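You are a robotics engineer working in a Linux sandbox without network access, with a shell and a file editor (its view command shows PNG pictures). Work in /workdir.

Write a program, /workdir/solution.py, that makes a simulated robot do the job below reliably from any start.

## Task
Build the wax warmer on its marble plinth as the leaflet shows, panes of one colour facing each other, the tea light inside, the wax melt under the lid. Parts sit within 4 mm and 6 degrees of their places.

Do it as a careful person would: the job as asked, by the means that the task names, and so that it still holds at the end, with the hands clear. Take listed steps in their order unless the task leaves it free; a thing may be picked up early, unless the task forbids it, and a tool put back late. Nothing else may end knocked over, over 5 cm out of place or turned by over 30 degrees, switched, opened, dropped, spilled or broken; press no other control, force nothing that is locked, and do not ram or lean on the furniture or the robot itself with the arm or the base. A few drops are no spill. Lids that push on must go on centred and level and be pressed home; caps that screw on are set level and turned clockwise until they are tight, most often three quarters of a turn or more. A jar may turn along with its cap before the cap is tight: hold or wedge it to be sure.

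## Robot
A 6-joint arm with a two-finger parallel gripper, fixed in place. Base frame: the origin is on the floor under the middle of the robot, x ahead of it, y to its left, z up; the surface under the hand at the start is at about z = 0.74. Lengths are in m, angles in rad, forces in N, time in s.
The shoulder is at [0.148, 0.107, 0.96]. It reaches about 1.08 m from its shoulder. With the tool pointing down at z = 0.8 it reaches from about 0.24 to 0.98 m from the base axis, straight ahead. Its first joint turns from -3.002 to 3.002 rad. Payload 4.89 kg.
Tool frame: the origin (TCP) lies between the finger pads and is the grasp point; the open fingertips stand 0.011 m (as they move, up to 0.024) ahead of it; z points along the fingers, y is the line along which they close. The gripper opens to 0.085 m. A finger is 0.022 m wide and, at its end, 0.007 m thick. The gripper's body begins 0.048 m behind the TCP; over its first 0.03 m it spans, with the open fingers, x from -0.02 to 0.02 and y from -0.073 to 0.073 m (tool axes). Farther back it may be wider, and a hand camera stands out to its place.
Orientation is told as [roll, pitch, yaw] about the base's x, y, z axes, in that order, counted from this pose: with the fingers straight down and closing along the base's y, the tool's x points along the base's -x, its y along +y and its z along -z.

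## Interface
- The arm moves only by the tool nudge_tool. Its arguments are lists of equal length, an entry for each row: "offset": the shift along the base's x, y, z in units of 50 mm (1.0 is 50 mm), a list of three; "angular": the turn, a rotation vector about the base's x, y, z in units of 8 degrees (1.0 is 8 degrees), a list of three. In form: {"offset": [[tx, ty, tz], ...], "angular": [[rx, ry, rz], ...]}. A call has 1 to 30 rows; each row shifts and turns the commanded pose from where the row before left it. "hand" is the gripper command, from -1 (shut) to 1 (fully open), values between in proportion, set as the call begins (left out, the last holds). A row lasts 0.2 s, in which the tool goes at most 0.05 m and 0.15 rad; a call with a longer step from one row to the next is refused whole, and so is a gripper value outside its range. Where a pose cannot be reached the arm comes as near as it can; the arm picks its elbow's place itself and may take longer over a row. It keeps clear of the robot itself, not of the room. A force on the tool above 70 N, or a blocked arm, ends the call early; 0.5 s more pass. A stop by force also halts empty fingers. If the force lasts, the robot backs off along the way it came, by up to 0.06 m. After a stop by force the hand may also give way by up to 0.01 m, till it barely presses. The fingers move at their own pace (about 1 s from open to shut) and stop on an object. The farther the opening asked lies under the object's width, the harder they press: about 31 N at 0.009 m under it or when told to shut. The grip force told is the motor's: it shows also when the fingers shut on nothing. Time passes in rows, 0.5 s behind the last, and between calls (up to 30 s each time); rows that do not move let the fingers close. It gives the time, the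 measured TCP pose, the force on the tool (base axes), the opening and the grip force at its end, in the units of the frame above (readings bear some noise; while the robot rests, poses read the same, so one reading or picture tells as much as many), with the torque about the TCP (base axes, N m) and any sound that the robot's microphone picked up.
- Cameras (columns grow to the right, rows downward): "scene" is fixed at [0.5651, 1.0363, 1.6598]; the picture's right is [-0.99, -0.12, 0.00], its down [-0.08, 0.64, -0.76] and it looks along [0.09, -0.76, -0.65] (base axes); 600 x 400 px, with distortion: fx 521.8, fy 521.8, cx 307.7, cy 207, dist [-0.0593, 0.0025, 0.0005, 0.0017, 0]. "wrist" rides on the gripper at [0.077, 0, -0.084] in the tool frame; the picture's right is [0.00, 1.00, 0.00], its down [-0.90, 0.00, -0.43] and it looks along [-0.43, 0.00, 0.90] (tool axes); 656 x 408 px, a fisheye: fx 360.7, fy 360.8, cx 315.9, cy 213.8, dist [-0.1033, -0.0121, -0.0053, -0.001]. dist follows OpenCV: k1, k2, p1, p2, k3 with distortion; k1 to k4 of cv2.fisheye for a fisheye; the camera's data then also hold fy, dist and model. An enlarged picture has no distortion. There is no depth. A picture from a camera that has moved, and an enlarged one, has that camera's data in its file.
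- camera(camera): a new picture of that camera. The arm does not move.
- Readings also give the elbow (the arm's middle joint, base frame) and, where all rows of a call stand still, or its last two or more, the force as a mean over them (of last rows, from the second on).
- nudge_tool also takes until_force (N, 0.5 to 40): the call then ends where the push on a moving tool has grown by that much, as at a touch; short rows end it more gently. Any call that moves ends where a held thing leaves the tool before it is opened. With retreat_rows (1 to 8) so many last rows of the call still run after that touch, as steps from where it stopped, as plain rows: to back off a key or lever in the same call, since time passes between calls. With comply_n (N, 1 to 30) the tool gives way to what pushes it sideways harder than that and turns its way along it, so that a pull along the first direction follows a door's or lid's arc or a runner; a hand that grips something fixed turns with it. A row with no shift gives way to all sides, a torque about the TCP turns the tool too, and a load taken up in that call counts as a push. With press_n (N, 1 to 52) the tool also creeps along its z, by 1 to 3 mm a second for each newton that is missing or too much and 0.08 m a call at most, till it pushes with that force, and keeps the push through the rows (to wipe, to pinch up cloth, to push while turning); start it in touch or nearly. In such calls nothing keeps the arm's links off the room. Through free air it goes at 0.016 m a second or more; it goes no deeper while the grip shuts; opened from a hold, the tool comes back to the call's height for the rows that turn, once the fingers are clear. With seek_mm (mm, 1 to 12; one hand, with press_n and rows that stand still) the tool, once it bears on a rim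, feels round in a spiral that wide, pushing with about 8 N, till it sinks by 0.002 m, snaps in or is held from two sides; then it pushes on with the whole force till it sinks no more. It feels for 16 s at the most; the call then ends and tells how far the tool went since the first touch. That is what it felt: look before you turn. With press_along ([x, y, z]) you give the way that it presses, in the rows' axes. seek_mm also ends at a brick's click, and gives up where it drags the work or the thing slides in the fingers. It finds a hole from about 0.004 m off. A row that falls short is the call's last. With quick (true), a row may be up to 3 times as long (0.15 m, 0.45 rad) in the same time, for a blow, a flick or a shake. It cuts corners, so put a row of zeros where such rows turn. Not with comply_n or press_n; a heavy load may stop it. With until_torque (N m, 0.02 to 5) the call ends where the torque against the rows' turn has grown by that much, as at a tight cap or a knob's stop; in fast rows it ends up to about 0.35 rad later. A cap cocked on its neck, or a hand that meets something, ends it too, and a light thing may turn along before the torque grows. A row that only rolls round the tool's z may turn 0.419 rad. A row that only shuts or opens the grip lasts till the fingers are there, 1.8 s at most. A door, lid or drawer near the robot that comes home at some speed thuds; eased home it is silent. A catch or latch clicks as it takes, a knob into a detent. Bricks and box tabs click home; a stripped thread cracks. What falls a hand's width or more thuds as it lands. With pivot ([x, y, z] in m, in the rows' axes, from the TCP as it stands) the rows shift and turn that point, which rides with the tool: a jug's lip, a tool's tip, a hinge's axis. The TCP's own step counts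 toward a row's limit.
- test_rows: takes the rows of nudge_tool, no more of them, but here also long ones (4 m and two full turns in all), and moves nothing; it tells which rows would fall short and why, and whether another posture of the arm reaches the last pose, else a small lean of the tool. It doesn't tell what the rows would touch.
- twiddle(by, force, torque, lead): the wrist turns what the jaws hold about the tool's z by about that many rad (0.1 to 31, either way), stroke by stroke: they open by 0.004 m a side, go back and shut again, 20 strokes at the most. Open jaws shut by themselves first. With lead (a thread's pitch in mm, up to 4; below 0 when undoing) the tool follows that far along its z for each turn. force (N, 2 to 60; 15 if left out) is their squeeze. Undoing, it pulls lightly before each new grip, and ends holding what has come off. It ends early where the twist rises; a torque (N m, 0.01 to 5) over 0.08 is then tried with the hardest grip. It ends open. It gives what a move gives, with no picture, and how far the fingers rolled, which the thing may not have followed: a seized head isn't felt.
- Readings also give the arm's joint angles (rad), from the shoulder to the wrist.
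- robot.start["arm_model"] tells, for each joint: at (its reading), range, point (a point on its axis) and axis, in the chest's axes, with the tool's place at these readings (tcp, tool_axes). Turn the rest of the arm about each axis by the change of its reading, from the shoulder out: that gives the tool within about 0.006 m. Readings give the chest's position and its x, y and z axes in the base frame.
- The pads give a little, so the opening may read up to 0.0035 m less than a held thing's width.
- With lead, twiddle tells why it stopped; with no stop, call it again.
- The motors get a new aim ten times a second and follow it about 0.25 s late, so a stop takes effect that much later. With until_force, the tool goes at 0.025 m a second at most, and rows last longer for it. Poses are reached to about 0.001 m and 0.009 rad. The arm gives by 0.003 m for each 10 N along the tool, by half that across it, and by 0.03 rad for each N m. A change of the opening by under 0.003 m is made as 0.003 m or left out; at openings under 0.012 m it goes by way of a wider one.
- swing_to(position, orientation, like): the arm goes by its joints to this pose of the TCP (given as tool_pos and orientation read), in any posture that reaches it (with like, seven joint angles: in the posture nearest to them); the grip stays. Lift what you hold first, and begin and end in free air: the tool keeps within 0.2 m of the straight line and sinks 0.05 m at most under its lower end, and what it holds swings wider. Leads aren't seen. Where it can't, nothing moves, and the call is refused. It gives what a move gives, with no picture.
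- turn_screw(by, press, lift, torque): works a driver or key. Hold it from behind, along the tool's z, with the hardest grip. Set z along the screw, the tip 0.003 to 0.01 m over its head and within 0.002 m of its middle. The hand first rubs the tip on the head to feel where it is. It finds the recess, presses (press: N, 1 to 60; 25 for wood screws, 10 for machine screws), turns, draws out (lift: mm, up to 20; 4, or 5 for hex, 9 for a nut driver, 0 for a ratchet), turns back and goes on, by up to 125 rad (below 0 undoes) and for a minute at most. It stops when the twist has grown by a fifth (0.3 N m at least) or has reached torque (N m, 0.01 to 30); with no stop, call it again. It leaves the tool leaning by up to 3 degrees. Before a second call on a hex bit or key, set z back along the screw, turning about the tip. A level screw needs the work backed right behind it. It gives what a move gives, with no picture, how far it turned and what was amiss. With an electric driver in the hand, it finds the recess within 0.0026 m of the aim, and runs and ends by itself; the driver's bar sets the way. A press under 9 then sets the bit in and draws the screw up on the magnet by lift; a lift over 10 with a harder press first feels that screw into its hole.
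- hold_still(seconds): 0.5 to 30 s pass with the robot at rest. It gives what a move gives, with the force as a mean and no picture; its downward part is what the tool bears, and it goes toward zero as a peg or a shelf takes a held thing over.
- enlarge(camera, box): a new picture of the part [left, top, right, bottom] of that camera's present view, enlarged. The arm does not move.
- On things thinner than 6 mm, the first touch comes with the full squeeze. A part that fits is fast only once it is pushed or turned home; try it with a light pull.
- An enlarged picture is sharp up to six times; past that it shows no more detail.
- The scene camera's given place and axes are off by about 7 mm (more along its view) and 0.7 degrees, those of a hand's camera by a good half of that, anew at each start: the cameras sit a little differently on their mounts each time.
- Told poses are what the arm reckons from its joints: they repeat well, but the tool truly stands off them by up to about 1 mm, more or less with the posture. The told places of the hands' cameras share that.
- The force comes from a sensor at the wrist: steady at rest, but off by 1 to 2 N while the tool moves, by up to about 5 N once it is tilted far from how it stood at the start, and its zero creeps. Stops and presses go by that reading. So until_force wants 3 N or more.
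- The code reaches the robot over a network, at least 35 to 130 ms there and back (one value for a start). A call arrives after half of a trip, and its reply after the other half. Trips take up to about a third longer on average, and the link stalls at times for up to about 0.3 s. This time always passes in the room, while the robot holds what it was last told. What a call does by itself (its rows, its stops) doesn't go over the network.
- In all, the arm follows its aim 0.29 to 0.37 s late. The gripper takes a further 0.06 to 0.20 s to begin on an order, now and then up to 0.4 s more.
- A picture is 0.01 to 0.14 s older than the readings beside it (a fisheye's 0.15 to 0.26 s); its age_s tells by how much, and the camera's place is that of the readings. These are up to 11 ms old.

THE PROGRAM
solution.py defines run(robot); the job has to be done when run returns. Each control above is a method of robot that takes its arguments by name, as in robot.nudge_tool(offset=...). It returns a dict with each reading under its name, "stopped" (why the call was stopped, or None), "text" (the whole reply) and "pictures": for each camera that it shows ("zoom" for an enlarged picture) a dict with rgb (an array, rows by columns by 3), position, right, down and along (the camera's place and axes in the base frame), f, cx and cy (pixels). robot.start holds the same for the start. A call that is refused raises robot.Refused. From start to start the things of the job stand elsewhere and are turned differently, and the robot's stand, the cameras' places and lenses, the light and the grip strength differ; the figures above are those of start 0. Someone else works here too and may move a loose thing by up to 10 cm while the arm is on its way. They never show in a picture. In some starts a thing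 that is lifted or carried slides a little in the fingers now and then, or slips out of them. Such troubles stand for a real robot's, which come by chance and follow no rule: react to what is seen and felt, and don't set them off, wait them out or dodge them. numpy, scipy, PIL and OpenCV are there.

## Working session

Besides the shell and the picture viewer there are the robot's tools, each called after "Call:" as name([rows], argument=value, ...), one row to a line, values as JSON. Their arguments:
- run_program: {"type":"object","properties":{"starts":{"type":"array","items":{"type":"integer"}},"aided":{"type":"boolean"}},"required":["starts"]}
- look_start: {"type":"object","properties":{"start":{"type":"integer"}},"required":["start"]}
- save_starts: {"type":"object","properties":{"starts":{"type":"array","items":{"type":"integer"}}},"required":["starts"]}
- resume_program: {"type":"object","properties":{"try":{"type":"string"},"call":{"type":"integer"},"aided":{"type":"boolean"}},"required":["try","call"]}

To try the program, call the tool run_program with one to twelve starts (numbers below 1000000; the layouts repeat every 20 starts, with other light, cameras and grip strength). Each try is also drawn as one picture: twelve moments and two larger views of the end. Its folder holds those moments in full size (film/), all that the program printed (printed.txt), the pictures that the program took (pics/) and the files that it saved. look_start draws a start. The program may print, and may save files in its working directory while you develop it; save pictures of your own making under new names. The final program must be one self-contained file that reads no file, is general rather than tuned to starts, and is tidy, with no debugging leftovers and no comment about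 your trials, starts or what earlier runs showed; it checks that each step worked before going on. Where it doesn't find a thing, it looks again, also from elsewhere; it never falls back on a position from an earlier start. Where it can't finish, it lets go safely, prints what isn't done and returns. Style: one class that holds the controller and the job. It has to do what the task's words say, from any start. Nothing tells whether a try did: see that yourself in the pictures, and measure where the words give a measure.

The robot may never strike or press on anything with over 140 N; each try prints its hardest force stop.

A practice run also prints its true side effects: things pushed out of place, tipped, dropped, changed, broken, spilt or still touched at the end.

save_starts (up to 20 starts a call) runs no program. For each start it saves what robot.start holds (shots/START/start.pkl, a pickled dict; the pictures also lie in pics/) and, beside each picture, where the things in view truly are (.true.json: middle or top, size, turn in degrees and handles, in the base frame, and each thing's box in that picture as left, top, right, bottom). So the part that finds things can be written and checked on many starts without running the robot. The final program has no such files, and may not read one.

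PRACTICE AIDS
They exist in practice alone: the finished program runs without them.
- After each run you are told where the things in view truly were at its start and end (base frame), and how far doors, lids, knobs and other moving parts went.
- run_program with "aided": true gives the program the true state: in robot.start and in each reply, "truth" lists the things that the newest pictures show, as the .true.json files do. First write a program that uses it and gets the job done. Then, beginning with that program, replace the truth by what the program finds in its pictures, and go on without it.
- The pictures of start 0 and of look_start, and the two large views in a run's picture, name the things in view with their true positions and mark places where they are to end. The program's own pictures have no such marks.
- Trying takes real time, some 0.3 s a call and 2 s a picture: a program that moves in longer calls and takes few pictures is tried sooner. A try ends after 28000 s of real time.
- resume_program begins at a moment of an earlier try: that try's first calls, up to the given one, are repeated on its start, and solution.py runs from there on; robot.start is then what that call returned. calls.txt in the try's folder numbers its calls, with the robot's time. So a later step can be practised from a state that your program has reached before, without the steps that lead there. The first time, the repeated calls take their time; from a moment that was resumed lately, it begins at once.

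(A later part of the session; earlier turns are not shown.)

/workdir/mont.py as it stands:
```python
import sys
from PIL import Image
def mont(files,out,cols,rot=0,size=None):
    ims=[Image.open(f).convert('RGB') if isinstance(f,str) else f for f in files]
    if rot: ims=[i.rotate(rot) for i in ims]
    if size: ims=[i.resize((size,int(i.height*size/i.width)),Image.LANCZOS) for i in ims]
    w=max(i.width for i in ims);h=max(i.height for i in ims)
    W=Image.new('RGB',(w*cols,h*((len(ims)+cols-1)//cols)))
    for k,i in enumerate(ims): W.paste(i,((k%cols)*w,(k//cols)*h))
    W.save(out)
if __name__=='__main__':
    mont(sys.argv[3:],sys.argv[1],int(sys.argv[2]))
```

Call:
run_program(starts=[7,40,41,42,43,44,45,46,48,49,50,51])

```text
start 7: the program ran to its end; ended at 613 s after 295 calls; force stops 0; side effects: none; picture: runs/013_start7/film.png
truly, at the start (base frame, m): marble plinth middle [0.626, 0.003, 0.754], turned 178.0 degrees; grooved post middle [0.648, 0.174, 0.81], turned -73.0 degrees; grooved post middle [0.662, 0.128, 0.81], turned -73.0 degrees; grooved post middle [0.694, 0.188, 0.81], turned -73.0 degrees; grooved post middle [0.708, 0.142, 0.81], turned -73.0 degrees; orange pane middle [0.625, -0.129, 0.792], turned -7.0 degrees; green pane middle [0.621, -0.168, 0.792], turned -7.0 degrees; orange pane middle [0.616, -0.208, 0.792], turned -7.0 degrees; green pane middle [0.612, -0.248, 0.792], turned -7.0 degrees; top frame middle [0.693, 0.337, 0.747], turned -19.0 degrees; candle cup middle [0.442, -0.095, 0.751], turned 45.0 degrees; cream tea light middle [0.801, -0.396, 0.747], turned 130.0 degrees; melting dish middle [0.783, -0.144, 0.753], turned -141.0 degrees; wax melt middle [0.826, -0.294, 0.749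], turned 103.0 degrees; pierced lid middle [0.413, 0.287, 0.759], turned -140.0 degrees; pane stand middle [0.619, -0.188, 0.753], turned -7.0 degrees
truly, at the end (base frame, m): marble plinth middle [0.626, 0.003, 0.754], turned 178.0 degrees; grooved post middle [0.578, -0.041, 0.81], turned -2.0 degrees; grooved post middle [0.67, -0.044, 0.81], turned -92.0 degrees; grooved post middle [0.582, 0.051, 0.81], turned -93.0 degrees; grooved post middle [0.673, 0.048, 0.81], turned -90.0 degrees; orange pane middle [0.58, 0.005, 0.812], turned 88.0 degrees; green pane middle [0.628, 0.049, 0.812], turned -2.0 degrees; top frame middle [0.626, 0.003, 0.863], turned -2.0 degrees; melting dish middle [0.626, 0.003, 0.875], turned -143.0 degrees; pierced lid middle [0.626, 0.003, 0.9], turned -142.0 degrees; pane stand middle [0.619, -0.189, 0.753], turned -7.0 degrees; post block middle [0.678, 0.158, 0.755], turned -73.0 degrees
the wax melt has left the fingers

start 40: the program ran to its end; ended at 572 s after 283 calls; force stops 0; side effects: none; picture: runs/013_start40/film.png
truly, at the start (base frame, m): marble plinth middle [0.599, -0.003, 0.754], turned -107.0 degrees; grooved post middle [0.799, 0.057, 0.81], turned -96.0 degrees; grooved post middle [0.794, 0.009, 0.81], turned -96.0 degrees; grooved post middle [0.847, 0.052, 0.81], turned -96.0 degrees; grooved post middle [0.842, 0.004, 0.81], turned -96.0 degrees; orange pane middle [0.727, -0.133, 0.792], turned -6.0 degrees; green pane middle [0.723, -0.173, 0.792], turned -6.0 degrees; orange pane middle [0.718, -0.213, 0.792], turned -6.0 degrees; green pane middle [0.714, -0.253, 0.792], turned -6.0 degrees; top frame middle [0.796, 0.243, 0.747], turned 0.0 degrees; candle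 cup middle [0.841, -0.182, 0.751], turned -55.0 degrees; cream tea light middle [0.608, -0.326, 0.747], turned -103.0 degrees; melting dish middle [0.772, -0.363, 0.753], turned 82.0 degrees; wax melt middle [0.845, -0.475, 0.749], turned -151.0 degrees; pierced lid middle [0.772, 0.398, 0.759], turned 169.0 degrees
truly, at the end (base frame, m): marble plinth middle [0.599, -0.003, 0.754], turned -107.0 degrees; grooved post middle [0.569, 0.054, 0.81], turned -109.0 degrees; grooved post middle [0.542, -0.033, 0.81], turned -107.0 degrees; grooved post middle [0.657, 0.027, 0.81], turned 163.0 degrees; grooved post middle [0.63, -0.061, 0.81], turned -107.0 degrees; orange pane middle [0.556, 0.01, 0.812], turned 74.0 degrees; green pane middle [0.612, 0.041, 0.812], turned -17.0 degrees; top frame middle [0.599, -0.004, 0.863], turned -17.0 degrees; melting dish middle [0.599, -0.003, 0.875], turned 80.0 degrees; pierced lid middle [0.6, -0.004, 0.9], turned 166.0 degrees; pane stand middle [0.72, -0.193, 0.753], turned -6.0 degrees; post block middle [0.821, 0.03, 0.755], turned -96.0 degrees

start 41: the program ran to its end; ended at 580 s after 275 calls; force stops 0; side effects: none; picture: runs/013_start41/film.png
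truly, at the start (base frame, m): marble plinth middle [0.811, -0.029, 0.754], turned 96.0 degrees; grooved post middle [0.548, 0.081, 0.81], turned -73.0 degrees; grooved post middle [0.562, 0.035, 0.81], turned -73.0 degrees; grooved post middle [0.594, 0.095, 0.81], turned -73.0 degrees; grooved post middle [0.608, 0.049, 0.81], turned -73.0 degrees; orange pane middle [0.73, -0.19, 0.792], turned -12.0 degrees; green pane middle [0.722, -0.229, 0.792], turned -12.0 degrees; orange pane middle [0.714, -0.268, 0.792], turned -12.0 degrees; green pane middle [0.706, -0.308, 0.792], turned -12.0 degrees; top frame middle [0.639, 0.272, 0.747], turned 36.0 degrees; candle cup middle [0.579, -0.062, 0.751], turned -78.0 degrees; cream tea light middle [0.547, -0.301, 0.747], turned -10.0 degrees; melting dish middle [0.443, -0.107, 0.753], turned -3.0 degrees; wax melt middle [0.714, -0.456, 0.749], turned -170.0 degrees; pierced lid middle [0.61, 0.458, 0.759], turned -76.0 degrees; post block middle [0.578, 0.065, 0.755], turned -73.0 degrees
truly, at the end (base frame, m): marble plinth middle [0.811, -0.029, 0.754], turned 96.0 degrees; grooved post middle [0.76, 0.012, 0.81], turned 8.0 degrees; grooved post middle [0.77, -0.079, 0.81], turned -84.0 degrees; grooved post middle [0.851, 0.022, 0.81], turned -84.0 degrees; grooved post middle [0.862, -0.069, 0.81], turned -84.0 degrees; green pane middle [0.765, -0.033, 0.812], turned -84.0 degrees; orange pane middle [0.806, 0.017, 0.812], turned 6.0 degrees; top frame middle [0.811, -0.029, 0.863], turned 7.0 degrees; melting dish middle [0.81, -0.028, 0.875], turned 3.0 degrees; pierced lid middle [0.81, -0.028, 0.9], turned -69.0 degrees; post block middle [0.578, 0.065, 0.755], turned -73.0 degrees; pane stand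 middle [0.718, -0.249, 0.753], turned -12.0 degrees; leaflet middle [1.079, -0.078, 0.873], turned -89.0 degrees

start 42: the program ran to its end; ended at 529 s after 247 calls; force stops 0; side effects: ww pane0 is still touched; picture: runs/013_start42/film.png
truly, at the start (base frame, m): marble plinth middle [0.712, -0.001, 0.754], turned 64.0 degrees; grooved post middle [0.693, 0.181, 0.81], turned -67.0 degrees; grooved post middle [0.712, 0.137, 0.81], turned -67.0 degrees; grooved post middle [0.738, 0.2, 0.81], turned -67.0 degrees; grooved post middle [0.756, 0.156, 0.81], turned -67.0 degrees; orange pane middle [0.552, -0.032, 0.792], turned -14.0 degrees; green pane middle [0.542, -0.07, 0.792], turned -14.0 degrees; orange pane middle [0.532, -0.109, 0.792], turned -14.0 degrees; green pane middle [0.522, -0.148, 0.792], turned -14.0 degrees; top frame middle [0.617, 0.419, 0.747], turned 147.0 degrees; candle cup middle [0.796, -0.245, 0.751], turned -142.0 degrees; cream tea light middle [0.451, -0.467, 0.747], turned 126.0 degrees; melting dish middle [0.665, -0.509, 0.753], turned 13.0 degrees; wax melt middle [0.666, -0.297, 0.749], turned -19.0 degrees; pierced lid middle [0.477, 0.123, 0.759], turned 146.0 degrees; pane stand middle [0.537, -0.09, 0.753], turned -14.0 degrees
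truly, at the end (base frame, m): marble plinth middle [0.712, -0.001, 0.754], turned 64.0 degrees; grooved post middle [0.65, -0.023, 0.81], turned -25.0 degrees; grooved post middle [0.734, -0.063, 0.81], turned -116.0 degrees; grooved post middle [0.69, 0.06, 0.81], turned -116.0 degrees; grooved post middle [0.773, 0.02, 0.81], turned -116.0 degrees; orange pane middle [0.669, 0.02, 0.923], turned 66.0 degrees; green pane middle [0.542, -0.07, 0.792], turned -14.0 degrees; orange pane middle [0.532, -0.109, 0.792], turned -14.0 degrees; green pane middle [0.522, -0.148, 0.792], turned -14.0 degrees; top frame middle [0.617, 0.419, 0.747], turned 147.0 degrees; candle cup middle [0.712, -0.001, 0.773], turned -138.0 degrees; cream tea light middle [0.711, 0.0, 0.784], turned 131.0 degrees; melting dish middle [0.665, -0.509, 0.753], turned 13.0 degrees; wax melt middle [0.666, -0.297, 0.749], turned -19.0 degrees; pierced lid middle [0.477, 0.123, 0.759], turned 146.0 degrees; post block middle [0.725, 0.169, 0.755], turned -67.0 degrees
the orange pane does not go in
the orange pane does not go in
the orange pane does not go in
Traceback (most recent call last):
  File "solution.py", line 1229, in run
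    try: _run(robot)
         ~~~~^^^^^^^
  File "solution.py", line 1177, in run
    Builder(robot).work()
    ~~~~~~~~~~~~~~~~~~~^^
  File "solution.py", line 1172, in work
    self.install(step)
    ~~~~~~~~~~~~^^^^^^
  File "solution.py", line 1204, in g
    try: r=f(self,*a,**k)
           ~^^^^^^^^^^^^^
  File "solution.py", line 1164, in install
    raise RuntimeError("gave up")
RuntimeError: gave up

start 43: the program ran to its end; ended at 541 s after 265 calls; force stops 0; side effects: none; picture: runs/013_start43/film.png
truly, at the start (base frame, m): marble plinth middle [0.583, -0.098, 0.754], turned 179.0 degrees; grooved post middle [0.612, 0.111, 0.81], turned -89.0 degrees; grooved post middle [0.613, 0.063, 0.81], turned -89.0 degrees; grooved post middle [0.66, 0.112, 0.81], turned -89.0 degrees; grooved post middle [0.661, 0.064, 0.81], turned -89.0 degrees; orange pane middle [0.511, -0.258, 0.792], turned 30.0 degrees; green pane middle [0.531, -0.293, 0.792], turned 30.0 degrees; orange pane middle [0.551, -0.327, 0.792], turned 30.0 degrees; green pane middle [0.571, -0.362, 0.792], turned 30.0 degrees; top frame middle [0.406, -0.022, 0.747], turned 2.0 degrees; candle cup middle [0.676, -0.235, 0.751], turned 150.0 degrees; cream tea light middle [0.719, -0.351, 0.747], turned -77.0 degrees; melting dish middle [0.646, -0.501, 0.753], turned -68.0 degrees; wax melt middle [0.537, -0.464, 0.749], turned 133.0 degrees; pierced lid middle [0.557, 0.308, 0.759], turned -30.0 degrees; pane stand middle [0.541, -0.31, 0.753], turned 30.0 degrees
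truly, at the end (base frame, m): marble plinth middle [0.583, -0.098, 0.754], turned 179.0 degrees; grooved post middle [0.538, -0.051, 0.81], turned 0.0 degrees; grooved post middle [0.536, -0.143, 0.81], turned -92.0 degrees; grooved post middle [0.63, -0.053, 0.81], turned -91.0 degrees; grooved post middle [0.628, -0.145, 0.81], turned -90.0 degrees; orange pane middle [0.584, -0.052, 0.812], turned -1.0 degrees; green pane middle [0.537, -0.098, 0.812], turned 89.0 degrees; top frame middle [0.583, -0.098, 0.863], turned -1.0 degrees; melting dish middle [0.582, -0.098, 0.875], turned -69.0 degrees; pierced lid middle [0.583, -0.099, 0.9], turned -31.0 degrees; post block middle [0.637, 0.088, 0.755], turned -89.0 degrees; pane stand middle [0.541, -0.31, 0.753], turned 30.0 degrees; leaflet middle [0.848, -0.009, 0.873], turned -93.0 degrees

start 44: the program ran to its end; ended at 574 s after 290 calls; force stops 0; side effects: none; picture: runs/013_start44/film.png
truly, at the start (base frame, m): marble plinth middle [0.81, 0.02, 0.754], turned 5.0 degrees; grooved post middle [0.576, 0.042, 0.81], turned -66.0 degrees; grooved post middle [0.596, -0.002, 0.81], turned -66.0 degrees; grooved post middle [0.62, 0.061, 0.81], turned -66.0 degrees; grooved post middle [0.639, 0.018, 0.81], turned -66.0 degrees; orange pane middle [0.516, -0.115, 0.792], turned -18.0 degrees; green pane middle [0.503, -0.153, 0.792], turned -18.0 degrees; orange pane middle [0.49, -0.191, 0.792], turned -18.0 degrees; green pane middle [0.478, -0.229, 0.792], turned -18.0 degrees; top frame middle [0.433, 0.326, 0.747], turned 59.0 degrees; candle cup middle [0.669, -0.515, 0.751], turned -96.0 degrees; cream tea light middle [0.782, -0.204, 0.747], turned -7.0 degrees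; melting dish middle [0.73, -0.348, 0.753], turned -149.0 degrees; wax melt middle [0.584, -0.366, 0.749], turned -1.0 degrees; pierced lid middle [0.644, 0.238, 0.759], turned 113.0 degrees; post block middle [0.608, 0.03, 0.755], turned -66.0 degrees
truly, at the end (base frame, m): marble plinth middle [0.81, 0.02, 0.754], turned 5.0 degrees; grooved post middle [0.76, 0.062, 0.81], turned 5.0 degrees; grooved post middle [0.768, -0.03, 0.81], turned -86.0 degrees; grooved post middle [0.852, 0.069, 0.81], turned -87.0 degrees; grooved post middle [0.86, -0.022, 0.81], turned -85.0 degrees; orange pane middle [0.815, -0.027, 0.812], turned 5.0 degrees; green pane middle [0.765, 0.016, 0.812], turned -85.0 degrees; top frame middle [0.81, 0.02, 0.863], turned 95.0 degrees; melting dish middle [0.81, 0.02, 0.875], turned -145.0 degrees; pierced lid middle [0.81, 0.02, 0.9], turned 117.0 degrees; post block middle [0.608, 0.03, 0.755], turned -66.0 degrees; leaflet middle [1.004, -0.069, 0.873], turned -88.0 degrees; pane stand middle [0.497, -0.172, 0.753], turned -18.0 degrees

start 45: the program ran to its end; ended at 586 s after 287 calls; force stops 0; side effects: none; picture: runs/013_start45/film.png
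truly, at the start (base frame, m): marble plinth middle [0.828, -0.136, 0.754], turned -87.0 degrees; grooved post middle [0.577, -0.009, 0.81], turned -77.0 degrees; grooved post middle [0.588, -0.056, 0.81], turned -77.0 degrees; grooved post middle [0.624, 0.001, 0.81], turned -77.0 degrees; grooved post middle [0.635, -0.046, 0.81], turned -77.0 degrees; orange pane middle [0.737, -0.28, 0.792], turned 29.0 degrees; green pane middle [0.756, -0.315, 0.792], turned 29.0 degrees; orange pane middle [0.776, -0.35, 0.792], turned 29.0 degrees; green pane middle [0.795, -0.385, 0.792], turned 29.0 degrees; top frame middle [0.636, 0.145, 0.747], turned -118.0 degrees; candle cup middle [0.632, -0.22, 0.751], turned -56.0 degrees; cream tea light middle [0.6, -0.377, 0.747], turned 58.0 degrees; melting dish middle [0.793, -0.491, 0.753], turned -64.0 degrees; wax melt middle [0.504, -0.586, 0.749], turned 39.0 degrees; pierced lid middle [0.564, 0.321, 0.759], turned -22.0 degrees
truly, at the end (base frame, m): marble plinth middle [0.828, -0.136, 0.754], turned -87.0 degrees; grooved post middle [0.779, -0.093, 0.81], turned 3.0 degrees; grooved post middle [0.784, -0.185, 0.81], turned -87.0 degrees; grooved post middle [0.871, -0.088, 0.81], turned -87.0 degrees; grooved post middle [0.876, -0.18, 0.81], turned -86.0 degrees; orange pane middle [0.826, -0.091, 0.812], turned 3.0 degrees; green pane middle [0.782, -0.138, 0.812], turned -87.0 degrees; top frame middle [0.827, -0.137, 0.863], turned -87.0 degrees; melting dish middle [0.827, -0.136, 0.875], turned -60.0 degrees; pierced lid middle [0.826, -0.136, 0.9], turned -15.0 degrees; post block middle [0.606, -0.028, 0.755], turned -77.0 degrees; pane stand middle [0.766, -0.332, 0.753], turned 29.0 degrees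; leaflet middle [1.081, -0.112, 0.873], turned -99.0 degrees

start 46: the program ran to its end; ended at 568 s after 270 calls; force stops 0; side effects: none; picture: runs/013_start46/film.png
truly, at the start (base frame, m): marble plinth middle [0.772, -0.16, 0.754], turned -93.0 degrees; grooved post middle [0.594, -0.054, 0.81], turned -122.0 degrees; grooved post middle [0.569, -0.095, 0.81], turned -122.0 degrees; grooved post middle [0.635, -0.079, 0.81], turned -122.0 degrees; grooved post middle [0.61, -0.12, 0.81], turned -122.0 degrees; orange pane middle [0.738, -0.285, 0.792], turned 6.0 degrees; green pane middle [0.742, -0.325, 0.792], turned 6.0 degrees; orange pane middle [0.746, -0.365, 0.792], turned 6.0 degrees; green pane middle [0.75, -0.405, 0.792], turned 6.0 degrees; top frame middle [0.576, 0.133, 0.747], turned -158.0 degrees; candle cup middle [0.889, -0.322, 0.751], turned 9.0 degrees; cream tea light middle [0.701, -0.636, 0.747], turned 171.0 degrees; melting dish middle [0.569, -0.503, 0.753], turned 5.0 degrees; wax melt middle [0.622, -0.376, 0.749], turned -90.0 degrees; pierced lid middle [0.721, 0.302, 0.759], turned -14.0 degrees; post block middle [0.602, -0.087, 0.755], turned -122.0 degrees
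truly, at the end (base frame, m): marble plinth middle [0.772, -0.16, 0.754], turned -93.0 degrees; grooved post middle [0.73, -0.111, 0.81], turned -93.0 degrees; grooved post middle [0.724, -0.203, 0.81], turned -92.0 degrees; grooved post middle [0.821, -0.117, 0.81], turned 177.0 degrees; grooved post middle [0.816, -0.209, 0.81], turned -95.0 degrees; orange pane middle [0.726, -0.157, 0.812], turned 86.0 degrees; green pane middle [0.769, -0.206, 0.812], turned -3.0 degrees; top frame middle [0.773, -0.161, 0.863], turned 177.0 degrees; melting dish middle [0.773, -0.162, 0.875], turned 2.0 degrees; pierced lid middle [0.773, -0.161, 0.9], turned -16.0 degrees; post block middle [0.602, -0.087, 0.755], turned -122.0 degrees; pane stand middle [0.744, -0.345, 0.753], turned 6.0 degrees; leaflet middle [1.004, -0.019, 0.873], turned -84.0 degrees

start 48: the program ran to its end; ended at 582 s after 277 calls; force stops 0; side effects: none; picture: runs/013_start48/film.png
truly, at the start (base frame, m): marble plinth middle [0.709, -0.152, 0.754], turned 85.0 degrees; grooved post middle [0.617, 0.017, 0.81], turned -75.0 degrees; grooved post middle [0.629, -0.03, 0.81], turned -75.0 degrees; grooved post middle [0.663, 0.029, 0.81], turned -75.0 degrees; grooved post middle [0.675, -0.018, 0.81], turned -75.0 degrees; orange pane middle [0.715, -0.271, 0.792], turned -1.0 degrees; green pane middle [0.714, -0.311, 0.792], turned -1.0 degrees; orange pane middle [0.713, -0.351, 0.792], turned -1.0 degrees; green pane middle [0.712, -0.391, 0.792], turned -1.0 degrees; top frame middle [0.738, 0.18, 0.747], turned -81.0 degrees; candle cup middle [0.579, -0.232, 0.751], turned 132.0 degrees; cream tea light middle [0.757, -0.597, 0.747], turned -108.0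 degrees; melting dish middle [0.566, -0.38, 0.753], turned -62.0 degrees; wax melt middle [0.865, -0.493, 0.749], turned 79.0 degrees; pierced lid middle [0.824, 0.022, 0.759], turned 112.0 degrees; post block middle [0.646, 0.0, 0.755], turned -75.0 degrees
truly, at the end (base frame, m): marble plinth middle [0.709, -0.152, 0.754], turned 85.0 degrees; grooved post middle [0.659, -0.193, 0.81], turned -6.0 degrees; grooved post middle [0.75, -0.202, 0.81], turned -95.0 degrees; grooved post middle [0.667, -0.102, 0.81], turned -96.0 degrees; grooved post middle [0.759, -0.111, 0.81], turned -95.0 degrees; orange pane middle [0.663, -0.147, 0.812], turned 85.0 degrees; green pane middle [0.705, -0.198, 0.812], turned -6.0 degrees; top frame middle [0.708, -0.151, 0.863], turned -95.0 degrees; melting dish middle [0.708, -0.153, 0.875], turned -67.0 degrees; pierced lid middle [0.708, -0.153, 0.9], turned 107.0 degrees; post block middle [0.646, 0.0, 0.755], turned -75.0 degrees; pane stand middle [0.713, -0.331, 0.753], turned -1.0 degrees

start 49: the program ran to its end; ended at 559 s after 278 calls; force stops 0; side effects: none; picture: runs/013_start49/film.png
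truly, at the start (base frame, m): marble plinth middle [0.641, -0.099, 0.754], turned 173.0 degrees; grooved post middle [0.596, 0.079, 0.81], turned -90.0 degrees; grooved post middle [0.596, 0.031, 0.81], turned -90.0 degrees; grooved post middle [0.644, 0.079, 0.81], turned -90.0 degrees; grooved post middle [0.644, 0.031, 0.81], turned -90.0 degrees; orange pane middle [0.677, -0.239, 0.792], turned 17.0 degrees; green pane middle [0.689, -0.277, 0.792], turned 17.0 degrees; orange pane middle [0.701, -0.315, 0.792], turned 17.0 degrees; green pane middle [0.713, -0.353, 0.792], turned 17.0 degrees; top frame middle [0.777, 0.138, 0.747], turned -11.0 degrees; candle cup middle [0.513, -0.342, 0.751], turned -135.0 degrees; cream tea light middle [0.619, -0.607, 0.747], turned -105.0 degrees; melting dish middle [0.703, -0.492, 0.753], turned 21.0 degrees; wax melt middle [0.562, -0.442, 0.749], turned -131.0 degrees; pierced lid middle [0.542, 0.158, 0.759], turned -176.0 degrees; post block middle [0.62, 0.055, 0.755], turned -90.0 degrees
truly, at the end (base frame, m): marble plinth middle [0.641, -0.099, 0.754], turned 173.0 degrees; grooved post middle [0.59, -0.14, 0.81], turned 173.0 degrees; grooved post middle [0.681, -0.151, 0.81], turned -97.0 degrees; grooved post middle [0.6, -0.048, 0.81], turned -97.0 degrees; grooved post middle [0.692, -0.059, 0.81], turned -97.0 degrees; orange pane middle [0.595, -0.094, 0.812], turned 83.0 degrees; green pane middle [0.636, -0.146, 0.812], turned -7.0 degrees; top frame middle [0.641, -0.099, 0.863], turned -7.0 degrees; melting dish middle [0.641, -0.099, 0.875], turned 14.0 degrees; pierced lid middle [0.642, -0.099, 0.9], turned 177.0 degrees; post block middle [0.62, 0.055, 0.755], turned -90.0 degrees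; pane stand middle [0.695, -0.296, 0.753], turned 17.0 degrees

start 50: the program ran to its end; ended at 589 s after 282 calls; force stops 0; side effects: none; picture: runs/013_start50/film.png
truly, at the start (base frame, m): marble plinth middle [0.601, -0.096, 0.754], turned 71.0 degrees; grooved post middle [0.536, 0.082, 0.81], turned -96.0 degrees; grooved post middle [0.53, 0.035, 0.81], turned -96.0 degrees; grooved post middle [0.583, 0.077, 0.81], turned -96.0 degrees; grooved post middle [0.578, 0.029, 0.81], turned -96.0 degrees; orange pane middle [0.586, -0.231, 0.792], turned -4.0 degrees; green pane middle [0.583, -0.271, 0.792], turned -4.0 degrees; orange pane middle [0.581, -0.311, 0.792], turned -4.0 degrees; green pane middle [0.578, -0.351, 0.792], turned -4.0 degrees; top frame middle [0.551, 0.244, 0.747], turned 104.0 degrees; candle cup middle [0.72, -0.526, 0.751], turned -5.0 degrees; cream tea light middle [0.79, -0.212, 0.747], turned -48.0 degrees; melting dish middle [0.776, -0.1, 0.753], turned -45.0 degrees; wax melt middle [0.563, -0.423, 0.749], turned 165.0 degrees; pierced lid middle [0.682, 0.456, 0.759], turned -8.0 degrees; pane stand middle [0.582, -0.291, 0.753], turned -4.0 degrees
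truly, at the end (base frame, m): marble plinth middle [0.601, -0.096, 0.754], turned 71.0 degrees; grooved post middle [0.573, -0.038, 0.81], turned -111.0 degrees; grooved post middle [0.543, -0.125, 0.81], turned -109.0 degrees; grooved post middle [0.66, -0.068, 0.81], turned 162.0 degrees; grooved post middle [0.63, -0.155, 0.81], turned -109.0 degrees; orange pane middle [0.558, -0.081, 0.812], turned 71.0 degrees; green pane middle [0.617, -0.054, 0.812], turned -19.0 degrees; top frame middle [0.601, -0.097, 0.863], turned 71.0 degrees; melting dish middle [0.601, -0.097, 0.875], turned -79.0 degrees; pierced lid middle [0.6, -0.097, 0.9], turned -12.0 degrees; post block middle [0.557, 0.056, 0.755], turned -96.0 degrees; pane stand middle [0.582, -0.291, 0.753], turned -4.0 degrees

start 51: the program ran to its end; ended at 665 s after 318 calls; force stops 0; side effects: none; picture: runs/013_start51/film.png
truly, at the start (base frame, m): marble plinth middle [0.83, -0.24, 0.754], turned -115.0 degrees; grooved post middle [0.632, 0.014, 0.81], turned -84.0 degrees; grooved post middle [0.637, -0.034, 0.81], turned -84.0 degrees; grooved post middle [0.68, 0.019, 0.81], turned -84.0 degrees; grooved post middle [0.685, -0.028, 0.81], turned -84.0 degrees; orange pane middle [0.582, -0.211, 0.792], turned -32.0 degrees; green pane middle [0.56, -0.245, 0.792], turned -32.0 degrees; orange pane middle [0.539, -0.279, 0.792], turned -32.0 degrees; green pane middle [0.518, -0.313, 0.792], turned -32.0 degrees; top frame middle [0.715, 0.168, 0.747], turned 4.0 degrees; candle cup middle [0.819, -0.479, 0.751], turned 71.0 degrees; cream tea light middle [0.616, -0.447, 0.747], turned -91.0 degrees; melting dish middle [0.621, -0.567, 0.753], turned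 -122.0 degrees; wax melt middle [0.854, -0.568, 0.749], turned 8.0 degrees; pierced lid middle [0.479, 0.207, 0.759], turned 15.0 degrees; post block middle [0.659, -0.007, 0.755], turned -84.0 degrees
truly, at the end (base frame, m): marble plinth middle [0.83, -0.24, 0.754], turned -115.0 degrees; grooved post middle [0.77, -0.263, 0.81], turned -25.0 degrees; grooved post middle [0.853, -0.301, 0.81], turned -115.0 degrees; grooved post middle [0.808, -0.179, 0.81], turned -116.0 degrees; grooved post middle [0.892, -0.218, 0.81], turned -112.0 degrees; orange pane middle [0.873, -0.26, 0.812], turned 65.0 degrees; green pane middle [0.812, -0.283, 0.812], turned -25.0 degrees; orange pane middle [0.789, -0.221, 0.812], turned 66.0 degrees; top frame middle [0.831, -0.24, 0.863], turned -25.0 degrees; melting dish middle [0.831, -0.241, 0.875], turned -132.0 degrees; pierced lid middle [0.832, -0.241, 0.9], turned 20.0 degrees; pane stand middle [0.55, -0.262, 0.753], turned -32.0 degrees; post block middle [0.659, -0.007, 0.755], turned -84.0 degrees; leaflet middle [1.053, -0.079, 0.873], turned -89.0 degrees
```

```bash
cd /workdir; grep -n "install orange" -A48 runs/013_start42/log.txt | cut -c1-200 | head -64; echo; grep -n "STOP" -B6 -A8 runs/013_start7/log.txt | cut -c1-220
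```

```text
163: 254.8 install orange pane
164- 254.8 take orange pane
165- 257.9   travel [550.7, -29.8, 885.4, -0.4, 0.1, -14.9] cpu 0.1
166- 259.6   set_opening (np.float64(0.017), 0.017, 0.0) cpu 0.0
167- 259.6   fit#56 336 [8, 8, 0, 0, 0, 4] d [-0.6, 1.3, 0.0, 0.0, -0.0, 0.5] q 0.94 n 159
168- 259.6   fit#57 288 [2, 2, 0, 2, 2, 3] d [-0.5, -0.1, -0.0, 0.1, -0.0, -0.1] q 0.93 n 81
169- 259.6   spot orange pane (True, [550.8, -31.2, 748.0, 0.1, -0.0, -14.6]) cpu 0.5
170- 264.6   settle [0.3, 0.4, 0.1, 0.1, 0.0, 0.1] cpu 0.0
171- 268.0   feel (False, 'left', [0.2, 0.5, 0.5], 'F', [0.3, 0.0, 0.7], [0.0, 0.04, -0.02]) cpu 0.0
172- 269.9   set_opening (0, 0.0028, 30.6) cpu 0.0
173- 271.4 put orange pane
174- 276.2   travel [669.4, 19.9, 973.8, 0.1, 0.2, 64.5] cpu 0.1
175- 276.2   fit#58 288 [4, 1, 4, 1, 4, 1] d [0.6, -0.6, 1.4, 0.3, -2.8, -0.4] q 0.95 n 111
176- 276.2   fit#59 288 [12, 1, 12, 1, 15, 1] d [0.6, -0.6, 1.6, 0.3, -3.2, -0.4] q 0.95 n 111
177- 276.2   measure_hold (True, [0.5, -0.6, -86.2, 0.2, -3.2, -0.6]) cpu 0.4
178- 276.2   fit#60 1554 [4, 4, 0, 0, 0, 1.5] d [-0.2, -0.5, -0.0, 0.0, 0.0, 0.3] q 0.63 n 509
179- 281.5   settle [-0.3, -0.3, -0.1, 0.0, 0.1, 0.0] cpu 0.0
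180- 283.6   feel (False, 'left', [0.1, -0.0, 0.3], 'F', [0.0, -0.4, 0.2], [0.08, -0.01, -0.04]) cpu 0.0
181- 290.7   feel (False, 'left', [0.1, -0.2, 0.5], 'F', [0.3, -0.3, 0.1], [0.04, 0.03, -0.01]) cpu 0.0
182- 292.3   feel (True, 'left', [-0.2, -0.3, 6.7], 'F', [0.3, 0.1, 0.9], [0.01, 0.03, -0.02]) cpu 0.0
183- 298.2   travel [670.6, 22.6, 972.2, -2.0, 2.8, 65.4] cpu 0.0
184- 298.2   fit#61 288 [4, 1, 4, 1, 4, 1] d [-0.3, 0.3, -0.3, 0.0, 0.1, -0.1] q 0.89 n 111
185- 298.2   fit#62 288 [2, 1, 0, 1, 1.5, 1] d [-0.2, 0.3, 0.0, 0.0, -0.5, -0.1] q 0.88 n 112
186- 298.2   measure_hold (True, [0.2, -0.3, -86.2, 0.2, -3.7, -0.7]) cpu 0.4
187- 298.2   fit#63 1554 [4, 4, 0, 0, 0, 1.5] d [-0.2, 0.3, -0.0, 0.0, 0.0, -0.1] q 0.63 n 565
188- 303.4   settle [0.8, -0.0, -0.2, 0.3, 0.1, -0.0] cpu 0.0
189- 305.6   feel (False, 'left', [0.6, 0.0, -0.6], 'F', [0.4, -0.4, 0.1], [0.06, 0.04, -0.02]) cpu 0.0
190- 312.6   feel (False, 'left', [0.6, -0.3, -0.5], 'F', [0.4, -0.2, 0.3], [0.01, 0.0, -0.02]) cpu 0.0
191- 314.3   feel (True, 'left', [0.0, -0.5, 7.1], 'F', [0.5, 0.0, 0.7], [0.04, 0.02, -0.01]) cpu 0.0
192- 320.0   travel [671.0, 22.7, 971.6, -2.4, 3.0, 65.4] cpu 0.0
193- 320.0   fit#64 288 [4, 1, 4, 1, 4, 1] d [0.3, 0.1, -0.0, -0.0, 0.4, 0.0] q 0.89 n 111
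194- 320.0   fit#65 288 [2, 1, 0, 1, 1.5, 1] d [0.3, 0.1, 0.0, -0.0, 0.3, 0.0] q 0.89 n 111
195- 320.0   measure_hold (True, [0.6, -0.2, -86.2, 0.2, -3.3, -0.6]) cpu 0.4
196- 320.0   fit#66 1554 [4, 4, 0, 0, 0, 1.5] d [0.3, -0.1, -0.0, 0.0, 0.0, -0.0] q 0.66 n 555
197- 322.3   settle [0.0, 0.2, -0.1, -0.1, -0.2, 0.1] cpu 0.0
198- 324.4   feel (False, 'left', [-0.2, 0.5, -0.6], 'F', [-0.2, -0.3, 0.7], [0.06, -0.04, -0.02]) cpu 0.0
199- 331.4   feel (False, 'left', [-0.3, -0.2, -0.0], 'F', [0.3, -0.3, 0.0], [0.02, 0.04, -0.01]) cpu 0.0
200- 333.2   feel (True, 'left', [-0.8, -0.1, 6.6], 'F', [0.3, 0.0, 1.3], [0.05, 0.03, -0.02]) cpu 0.0
201- 339.1   travel [670.3, 23.5, 971.8, -2.4, 3.0, 65.5] cpu 0.0
202- 339.1   fit#67 288 [4, 1, 4, 1, 4, 1] d [-0.2, -0.4, 0.3, 0.0, 0.1, 0.1] q 0.90 n 113
203- 339.1   fit#68 288 [2, 1, 0, 1, 1.5, 1] d [-0.2, -0.4, 0.0, 0.0, 0.5, 0.1] q 0.94 n 112
204- 339.1   measure_hold (True, [0.4, -0.6, -86.2, 0.2, -2.8, -0.6]) cpu 0.4
205- 339.1   fit#69 1554 [4, 4, 0, 0, 0, 1.5] d [-0.1, -0.3, -0.0, 0.0, 0.0, -0.0] q 0.65 n 547
206- 344.4   settle [-0.2, -0.7, 0.2, -0.2, -0.1, 0.3] cpu 0.0
207- 346.5   feel (False, 'left', [-0.3, -0.7, -0.2], 'F', [0.3, -0.2, 0.1], [0.06, 0.02, -0.02]) cpu 0.0
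208- 353.6   feel (False, 'left', [-0.7, -0.5, 0.2], 'F', [-0.4, -0.2, 0.6], [0.09, 0.01, -0.05]) cpu 0.0
209- 355.3   feel (True, 'left', [-1.1, -0.2, 6.1], 'F', [-0.3, -0.3, 1.2], [0.08, -0.05, -0.01]) cpu 0.0
210- 359.8 put RAISES the orange pane does not go in
211- 359.8 put orange pane

300- 506.6   spot wax melt (True, [827.5, -294.2, 740.0, -0.0, 0.0, -0.0]) cpu 0.3
301- 511.8   settle [-0.2, -0.5, -0.2, -0.1, 0.2, -0.1] cpu 0.0
302- 514.4   feel (False, 'left', [-0.1, -0.1, -0.1], 'F', [0.2, 0.0, 0.5], [-0.01, 0.02, 0.0]) cpu 0.0
303- 516.6   set_opening (np.float64(0.0252), 0.0371, 40.1) cpu 0.0
304- 518.0 put wax melt
305- 519.6 9] | elbow: [0.3441, -0.158, 1.2341] | joints allow a turn about the tool's z of: [3.491, -2.443] | chest position: [-0.0002, 0.0002, 0.9599] | chest axes: [[1.0, 0.0, 0.0], [0.0, 1.0, 0.0], [0.0, 0.0, 1.0]] |
306: 519.6 STOP stopped in row 4: the held thing left the tool; the commanded pose is now the measured one [827.1, -294.6, 922.7, -0.2, 0.1, -0.1]
307- 519.6 travel RAISES the wax melt has left the fingers
308- 519.6 put RAISES the wax melt has left the fingers
309- 519.6 take wax melt
310- 519.6 find
311- 519.6 survey
312- 537.8   seek wax melt (True, [824.0, -296.0, 740.0, -0.0, -0.0, 0.0]) cpu 0.5
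313- 546.7   travel [824.2, -295.2, 807.1, -0.1, -0.1, -0.1] cpu 0.2
314- 548.8   set_opening (np.float64(0.0552), 0.0558, 0.0) cpu 0.0
```

```bash
cd /workdir && for r in runs/013_* runs/012_*; do echo $r $(grep -c "\[12, 1, 12" $r/log.txt) $(grep -c survey $r/log.txt) $(grep -c "RAISES" $r/log.txt); grep "\[12, 1, 12" -A1 $r/log.txt | cut -c1-130; done | head -90
```

```text
runs/013_start40 1 1 0
 542.3   fit#97 285 [12, 1, 12, 1, 15, 0] d [0.1, 0.6, 1.8, -0.4, -2.8, -0.0] q 0.77 n 168
 542.3   measure_hold (True, [-0.1, 0.6, -48.2, -0.6, -2.9, -0.1]) cpu 0.6
runs/013_start41 0 1 0
runs/013_start42 2 1 4
 276.2   fit#59 288 [12, 1, 12, 1, 15, 1] d [0.6, -0.6, 1.6, 0.3, -3.2, -0.4] q 0.95 n 111
 276.2   measure_hold (True, [0.5, -0.6, -86.2, 0.2, -3.2, -0.6]) cpu 0.4
--
 361.1   fit#71 288 [12, 1, 12, 1, 15, 1] d [0.3, -0.0, -0.0, -0.1, -0.5, 0.0] q 0.88 n 111
 361.1   measure_hold (True, [0.7, -0.7, -86.2, 0.1, -3.3, -0.6]) cpu 0.4
runs/013_start43 1 1 0
 527.0   fit#97 285 [12, 1, 12, 1, 15, 0] d [0.7, 0.5, 1.5, -0.0, -2.6, 0.0] q 0.88 n 166
 527.0   measure_hold (True, [0.7, 0.5, -49.1, 0.1, -2.5, 0.3]) cpu 0.6
runs/013_start44 0 2 0
runs/013_start45 3 1 0
 346.8   fit#68 288 [12, 1, 12, 1, 15, 1] d [-1.0, 0.1, -3.4, 0.1, 0.8, 0.1] q 0.98 n 87
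 346.8   measure_hold (True, [-1.7, 0.1, -92.0, 0.1, 1.3, 0.4]) cpu 0.3
--
 432.7   fit#80 288 [12, 1, 12, 1, 15, 1] d [0.6, 0.3, -3.9, -0.2, 1.3, 0.5] q 0.94 n 94
 432.7   measure_hold (True, [1.6, 0.3, -91.7, -0.0, 1.2, 0.4]) cpu 0.4
--
 471.2   fit#85 587 [12, 1, 12, 1, 15, 1] d [-0.3, 0.7, -7.3, -1.0, 0.2, 0.0] q 0.88 n 353
 471.2   measure_hold (True, [0.0, 43.2, -31.0, -0.8, 0.2, -0.1]) cpu 0.6
runs/013_start46 1 1 0
 450.4   fit#82 587 [12, 1, 12, 1, 15, 1] d [-0.5, 1.1, -8.0, -1.0, 0.1, -0.3] q 0.84 n 355
 450.4   measure_hold (True, [-0.4, 43.6, -32.7, -1.0, -0.0, -0.3]) cpu 0.7
runs/013_start48 3 1 0
 328.6   fit#65 288 [12, 1, 12, 1, 15, 1] d [-1.6, -1.6, -13.0, -0.7, -0.4, -0.0] q 0.89 n 92
 328.6   measure_hold (True, [-1.1, -1.5, -100.8, -0.6, -0.5, 0.1]) cpu 0.4
--
 350.9   fit#68 288 [12, 1, 12, 1, 15, 1] d [1.9, 0.8, -6.8, 0.3, -0.8, -0.1] q 0.94 n 93
 350.9   measure_hold (True, [0.9, -0.8, -107.6, -0.3, -1.3, 0.0]) cpu 0.4
--
 539.0   fit#95 154 [12, 1, 12, 1, 15, 0] d [1.0, 0.4, -1.3, -0.3, 1.7, 0.0] q 0.69 n 77
 539.0   measure_hold (True, [-6.0, 0.4, -34.9, -0.2, 9.9, 0.0]) cpu 0.3
runs/013_start49 1 1 0
 246.6   fit#52 792 [12, 1, 12, 1, 15, 1] d [0.8, -0.3, -2.0, 0.0, 0.8, -0.2] q 0.81 n 392
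 246.6   measure_hold (True, [0.2, -0.4, -126.2, -0.2, 1.0, -0.3]) cpu 0.6
runs/013_start50 0 1 0
runs/013_start51 1 4 0
 653.1   fit#103 285 [12, 1, 12, 1, 15, 0] d [0.2, -0.5, 1.5, 0.1, -3.1, 0.0] q 0.77 n 168
 653.1   measure_hold (True, [0.1, -0.5, -49.3, 0.3, -3.0, -0.0]) cpu 0.6
runs/013_start7 0 2 2
runs/012_start0 0 1 0
runs/012_start1 0 2 0
runs/012_start2 0 1 0
runs/012_start4 1 1 0
 296.6   fit#65 288 [12, 1, 12, 1, 15, 1] d [-0.6, -0.6, -5.2, -0.3, 0.8, -0.3] q 0.93 n 88
 296.6   measure_hold (True, [-0.4, -0.6, -92.8, -0.4, 0.7, -0.4]) cpu 0.3
runs/012_start5 1 1 0
 124.8   fit#35 198 [12, 1, 12, 1, 15, 0] d [0.3, 0.1, -2.1, -0.2, 1.7, 0.0] q 0.79 n 147
 124.8   measure_hold (True, [0.6, 0.3, -30.4, 0.1, 1.7, 0.3]) cpu 0.5
runs/012_start6 0 2 1
runs/012_start7 1 2 5
 117.7   fit#25 204 [12, 1, 12, 1, 15, 0] d [0.6, 0.6, -8.3, 1.6, -0.4, 0.0] q 0.93 n 161
 117.7   measure_hold (True, [0.4, 0.6, -39.7, 1.6, -0.2, 0.3]) cpu 0.5
runs/012_start8 4 1 0
 134.0   fit#35 792 [12, 1, 12, 1, 15, 1] d [1.1, -0.0, -3.5, 0.0, 0.3, 0.4] q 0.81 n 352
 134.0   measure_hold (True, [-0.1, -0.0, -126.7, -0.1, 0.5, 0.3]) cpu 0.6
--
 197.5   fit#47 792 [12, 1, 12, 1, 15, 1] d [0.4, 0.3, -2.6, -0.2, 0.1, -0.6] q 0.78 n 349
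 197.5   measure_hold (True, [1.0, 0.3, -126.0, 0.0, 0.1, -0.3]) cpu 0.6
--
 227.6   fit#53 792 [12, 1, 12, 1, 15, 1] d [1.3, 0.5, -4.5, 0.0, 0.1, -0.2] q 0.78 n 345
 227.6   measure_hold (True, [1.6, 0.5, -129.2, 0.0, 0.0, -0.1]) cpu 0.5
--
 259.0   fit#59 288 [12, 1, 12, 1, 15, 1] d [2.3, 0.2, 0.0, 0.3, -0.3, -0.3] q 0.95 n 84
 259.0   measure_hold (True, [3.0, 0.2, -88.6, 0.3, -0.5, -0.2]) cpu 0.3
```

```bash
cd /workdir && python -c "
from mont import mont
mont(['runs/013_start42/fit059.jpg','runs/013_start42/fit062.jpg','runs/013_start48/fit065.jpg','runs/013_start48/fit068.jpg'],'m.png',2,size=(640,640))"; python -c "
from PIL import Image; print(Image.open('/workdir/runs/013_start42/fit059.jpg').size)"
```

```text
(656, 656)Traceback (most recent call last):
  File "<string>", line 3, in <module>
    mont(['runs/013_start42/fit059.jpg','runs/013_start42/fit062.jpg','runs/013_start48/fit065.jpg','runs/013_start48/fit068.jpg'],'m.png',2,size=(640,640))
    ~~~~^^^^^^^^^^^^^^^^^^^^^^^^^^^^^^^^^^^^^^^^^^^^^^^^^^^^^^^^^^^^^^^^^^^^^^^^^^^^^^^^^^^^^^^^^^^^^^^^^^^^^^^^^^^^^^^^^^^^^^^^^^^^^^^^^^^^^^^^^^^^^^^^^^^^
  File "/workdir/mont.py", line 6, in mont
    if size: ims=[i.resize((size,int(i.height*size/i.width)),Image.LANCZOS) for i in ims]
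                                     ~~~~~~~~~~~~~^~~~~~~~
TypeError: unsupported operand type(s) for /: 'tuple' and 'int'
```

View /workdir/m.png

```text
The path /workdir/m.png does not exist. Please provide a valid path.
```

```bash
cd /workdir && python -c "
from mont import mont
mont(['runs/013_start42/fit059.jpg','runs/013_start42/fit062.jpg','runs/013_start48/fit065.jpg','runs/013_start48/fit068.jpg'],'m.png',2,size=656)"
```

```text
(no output)
```

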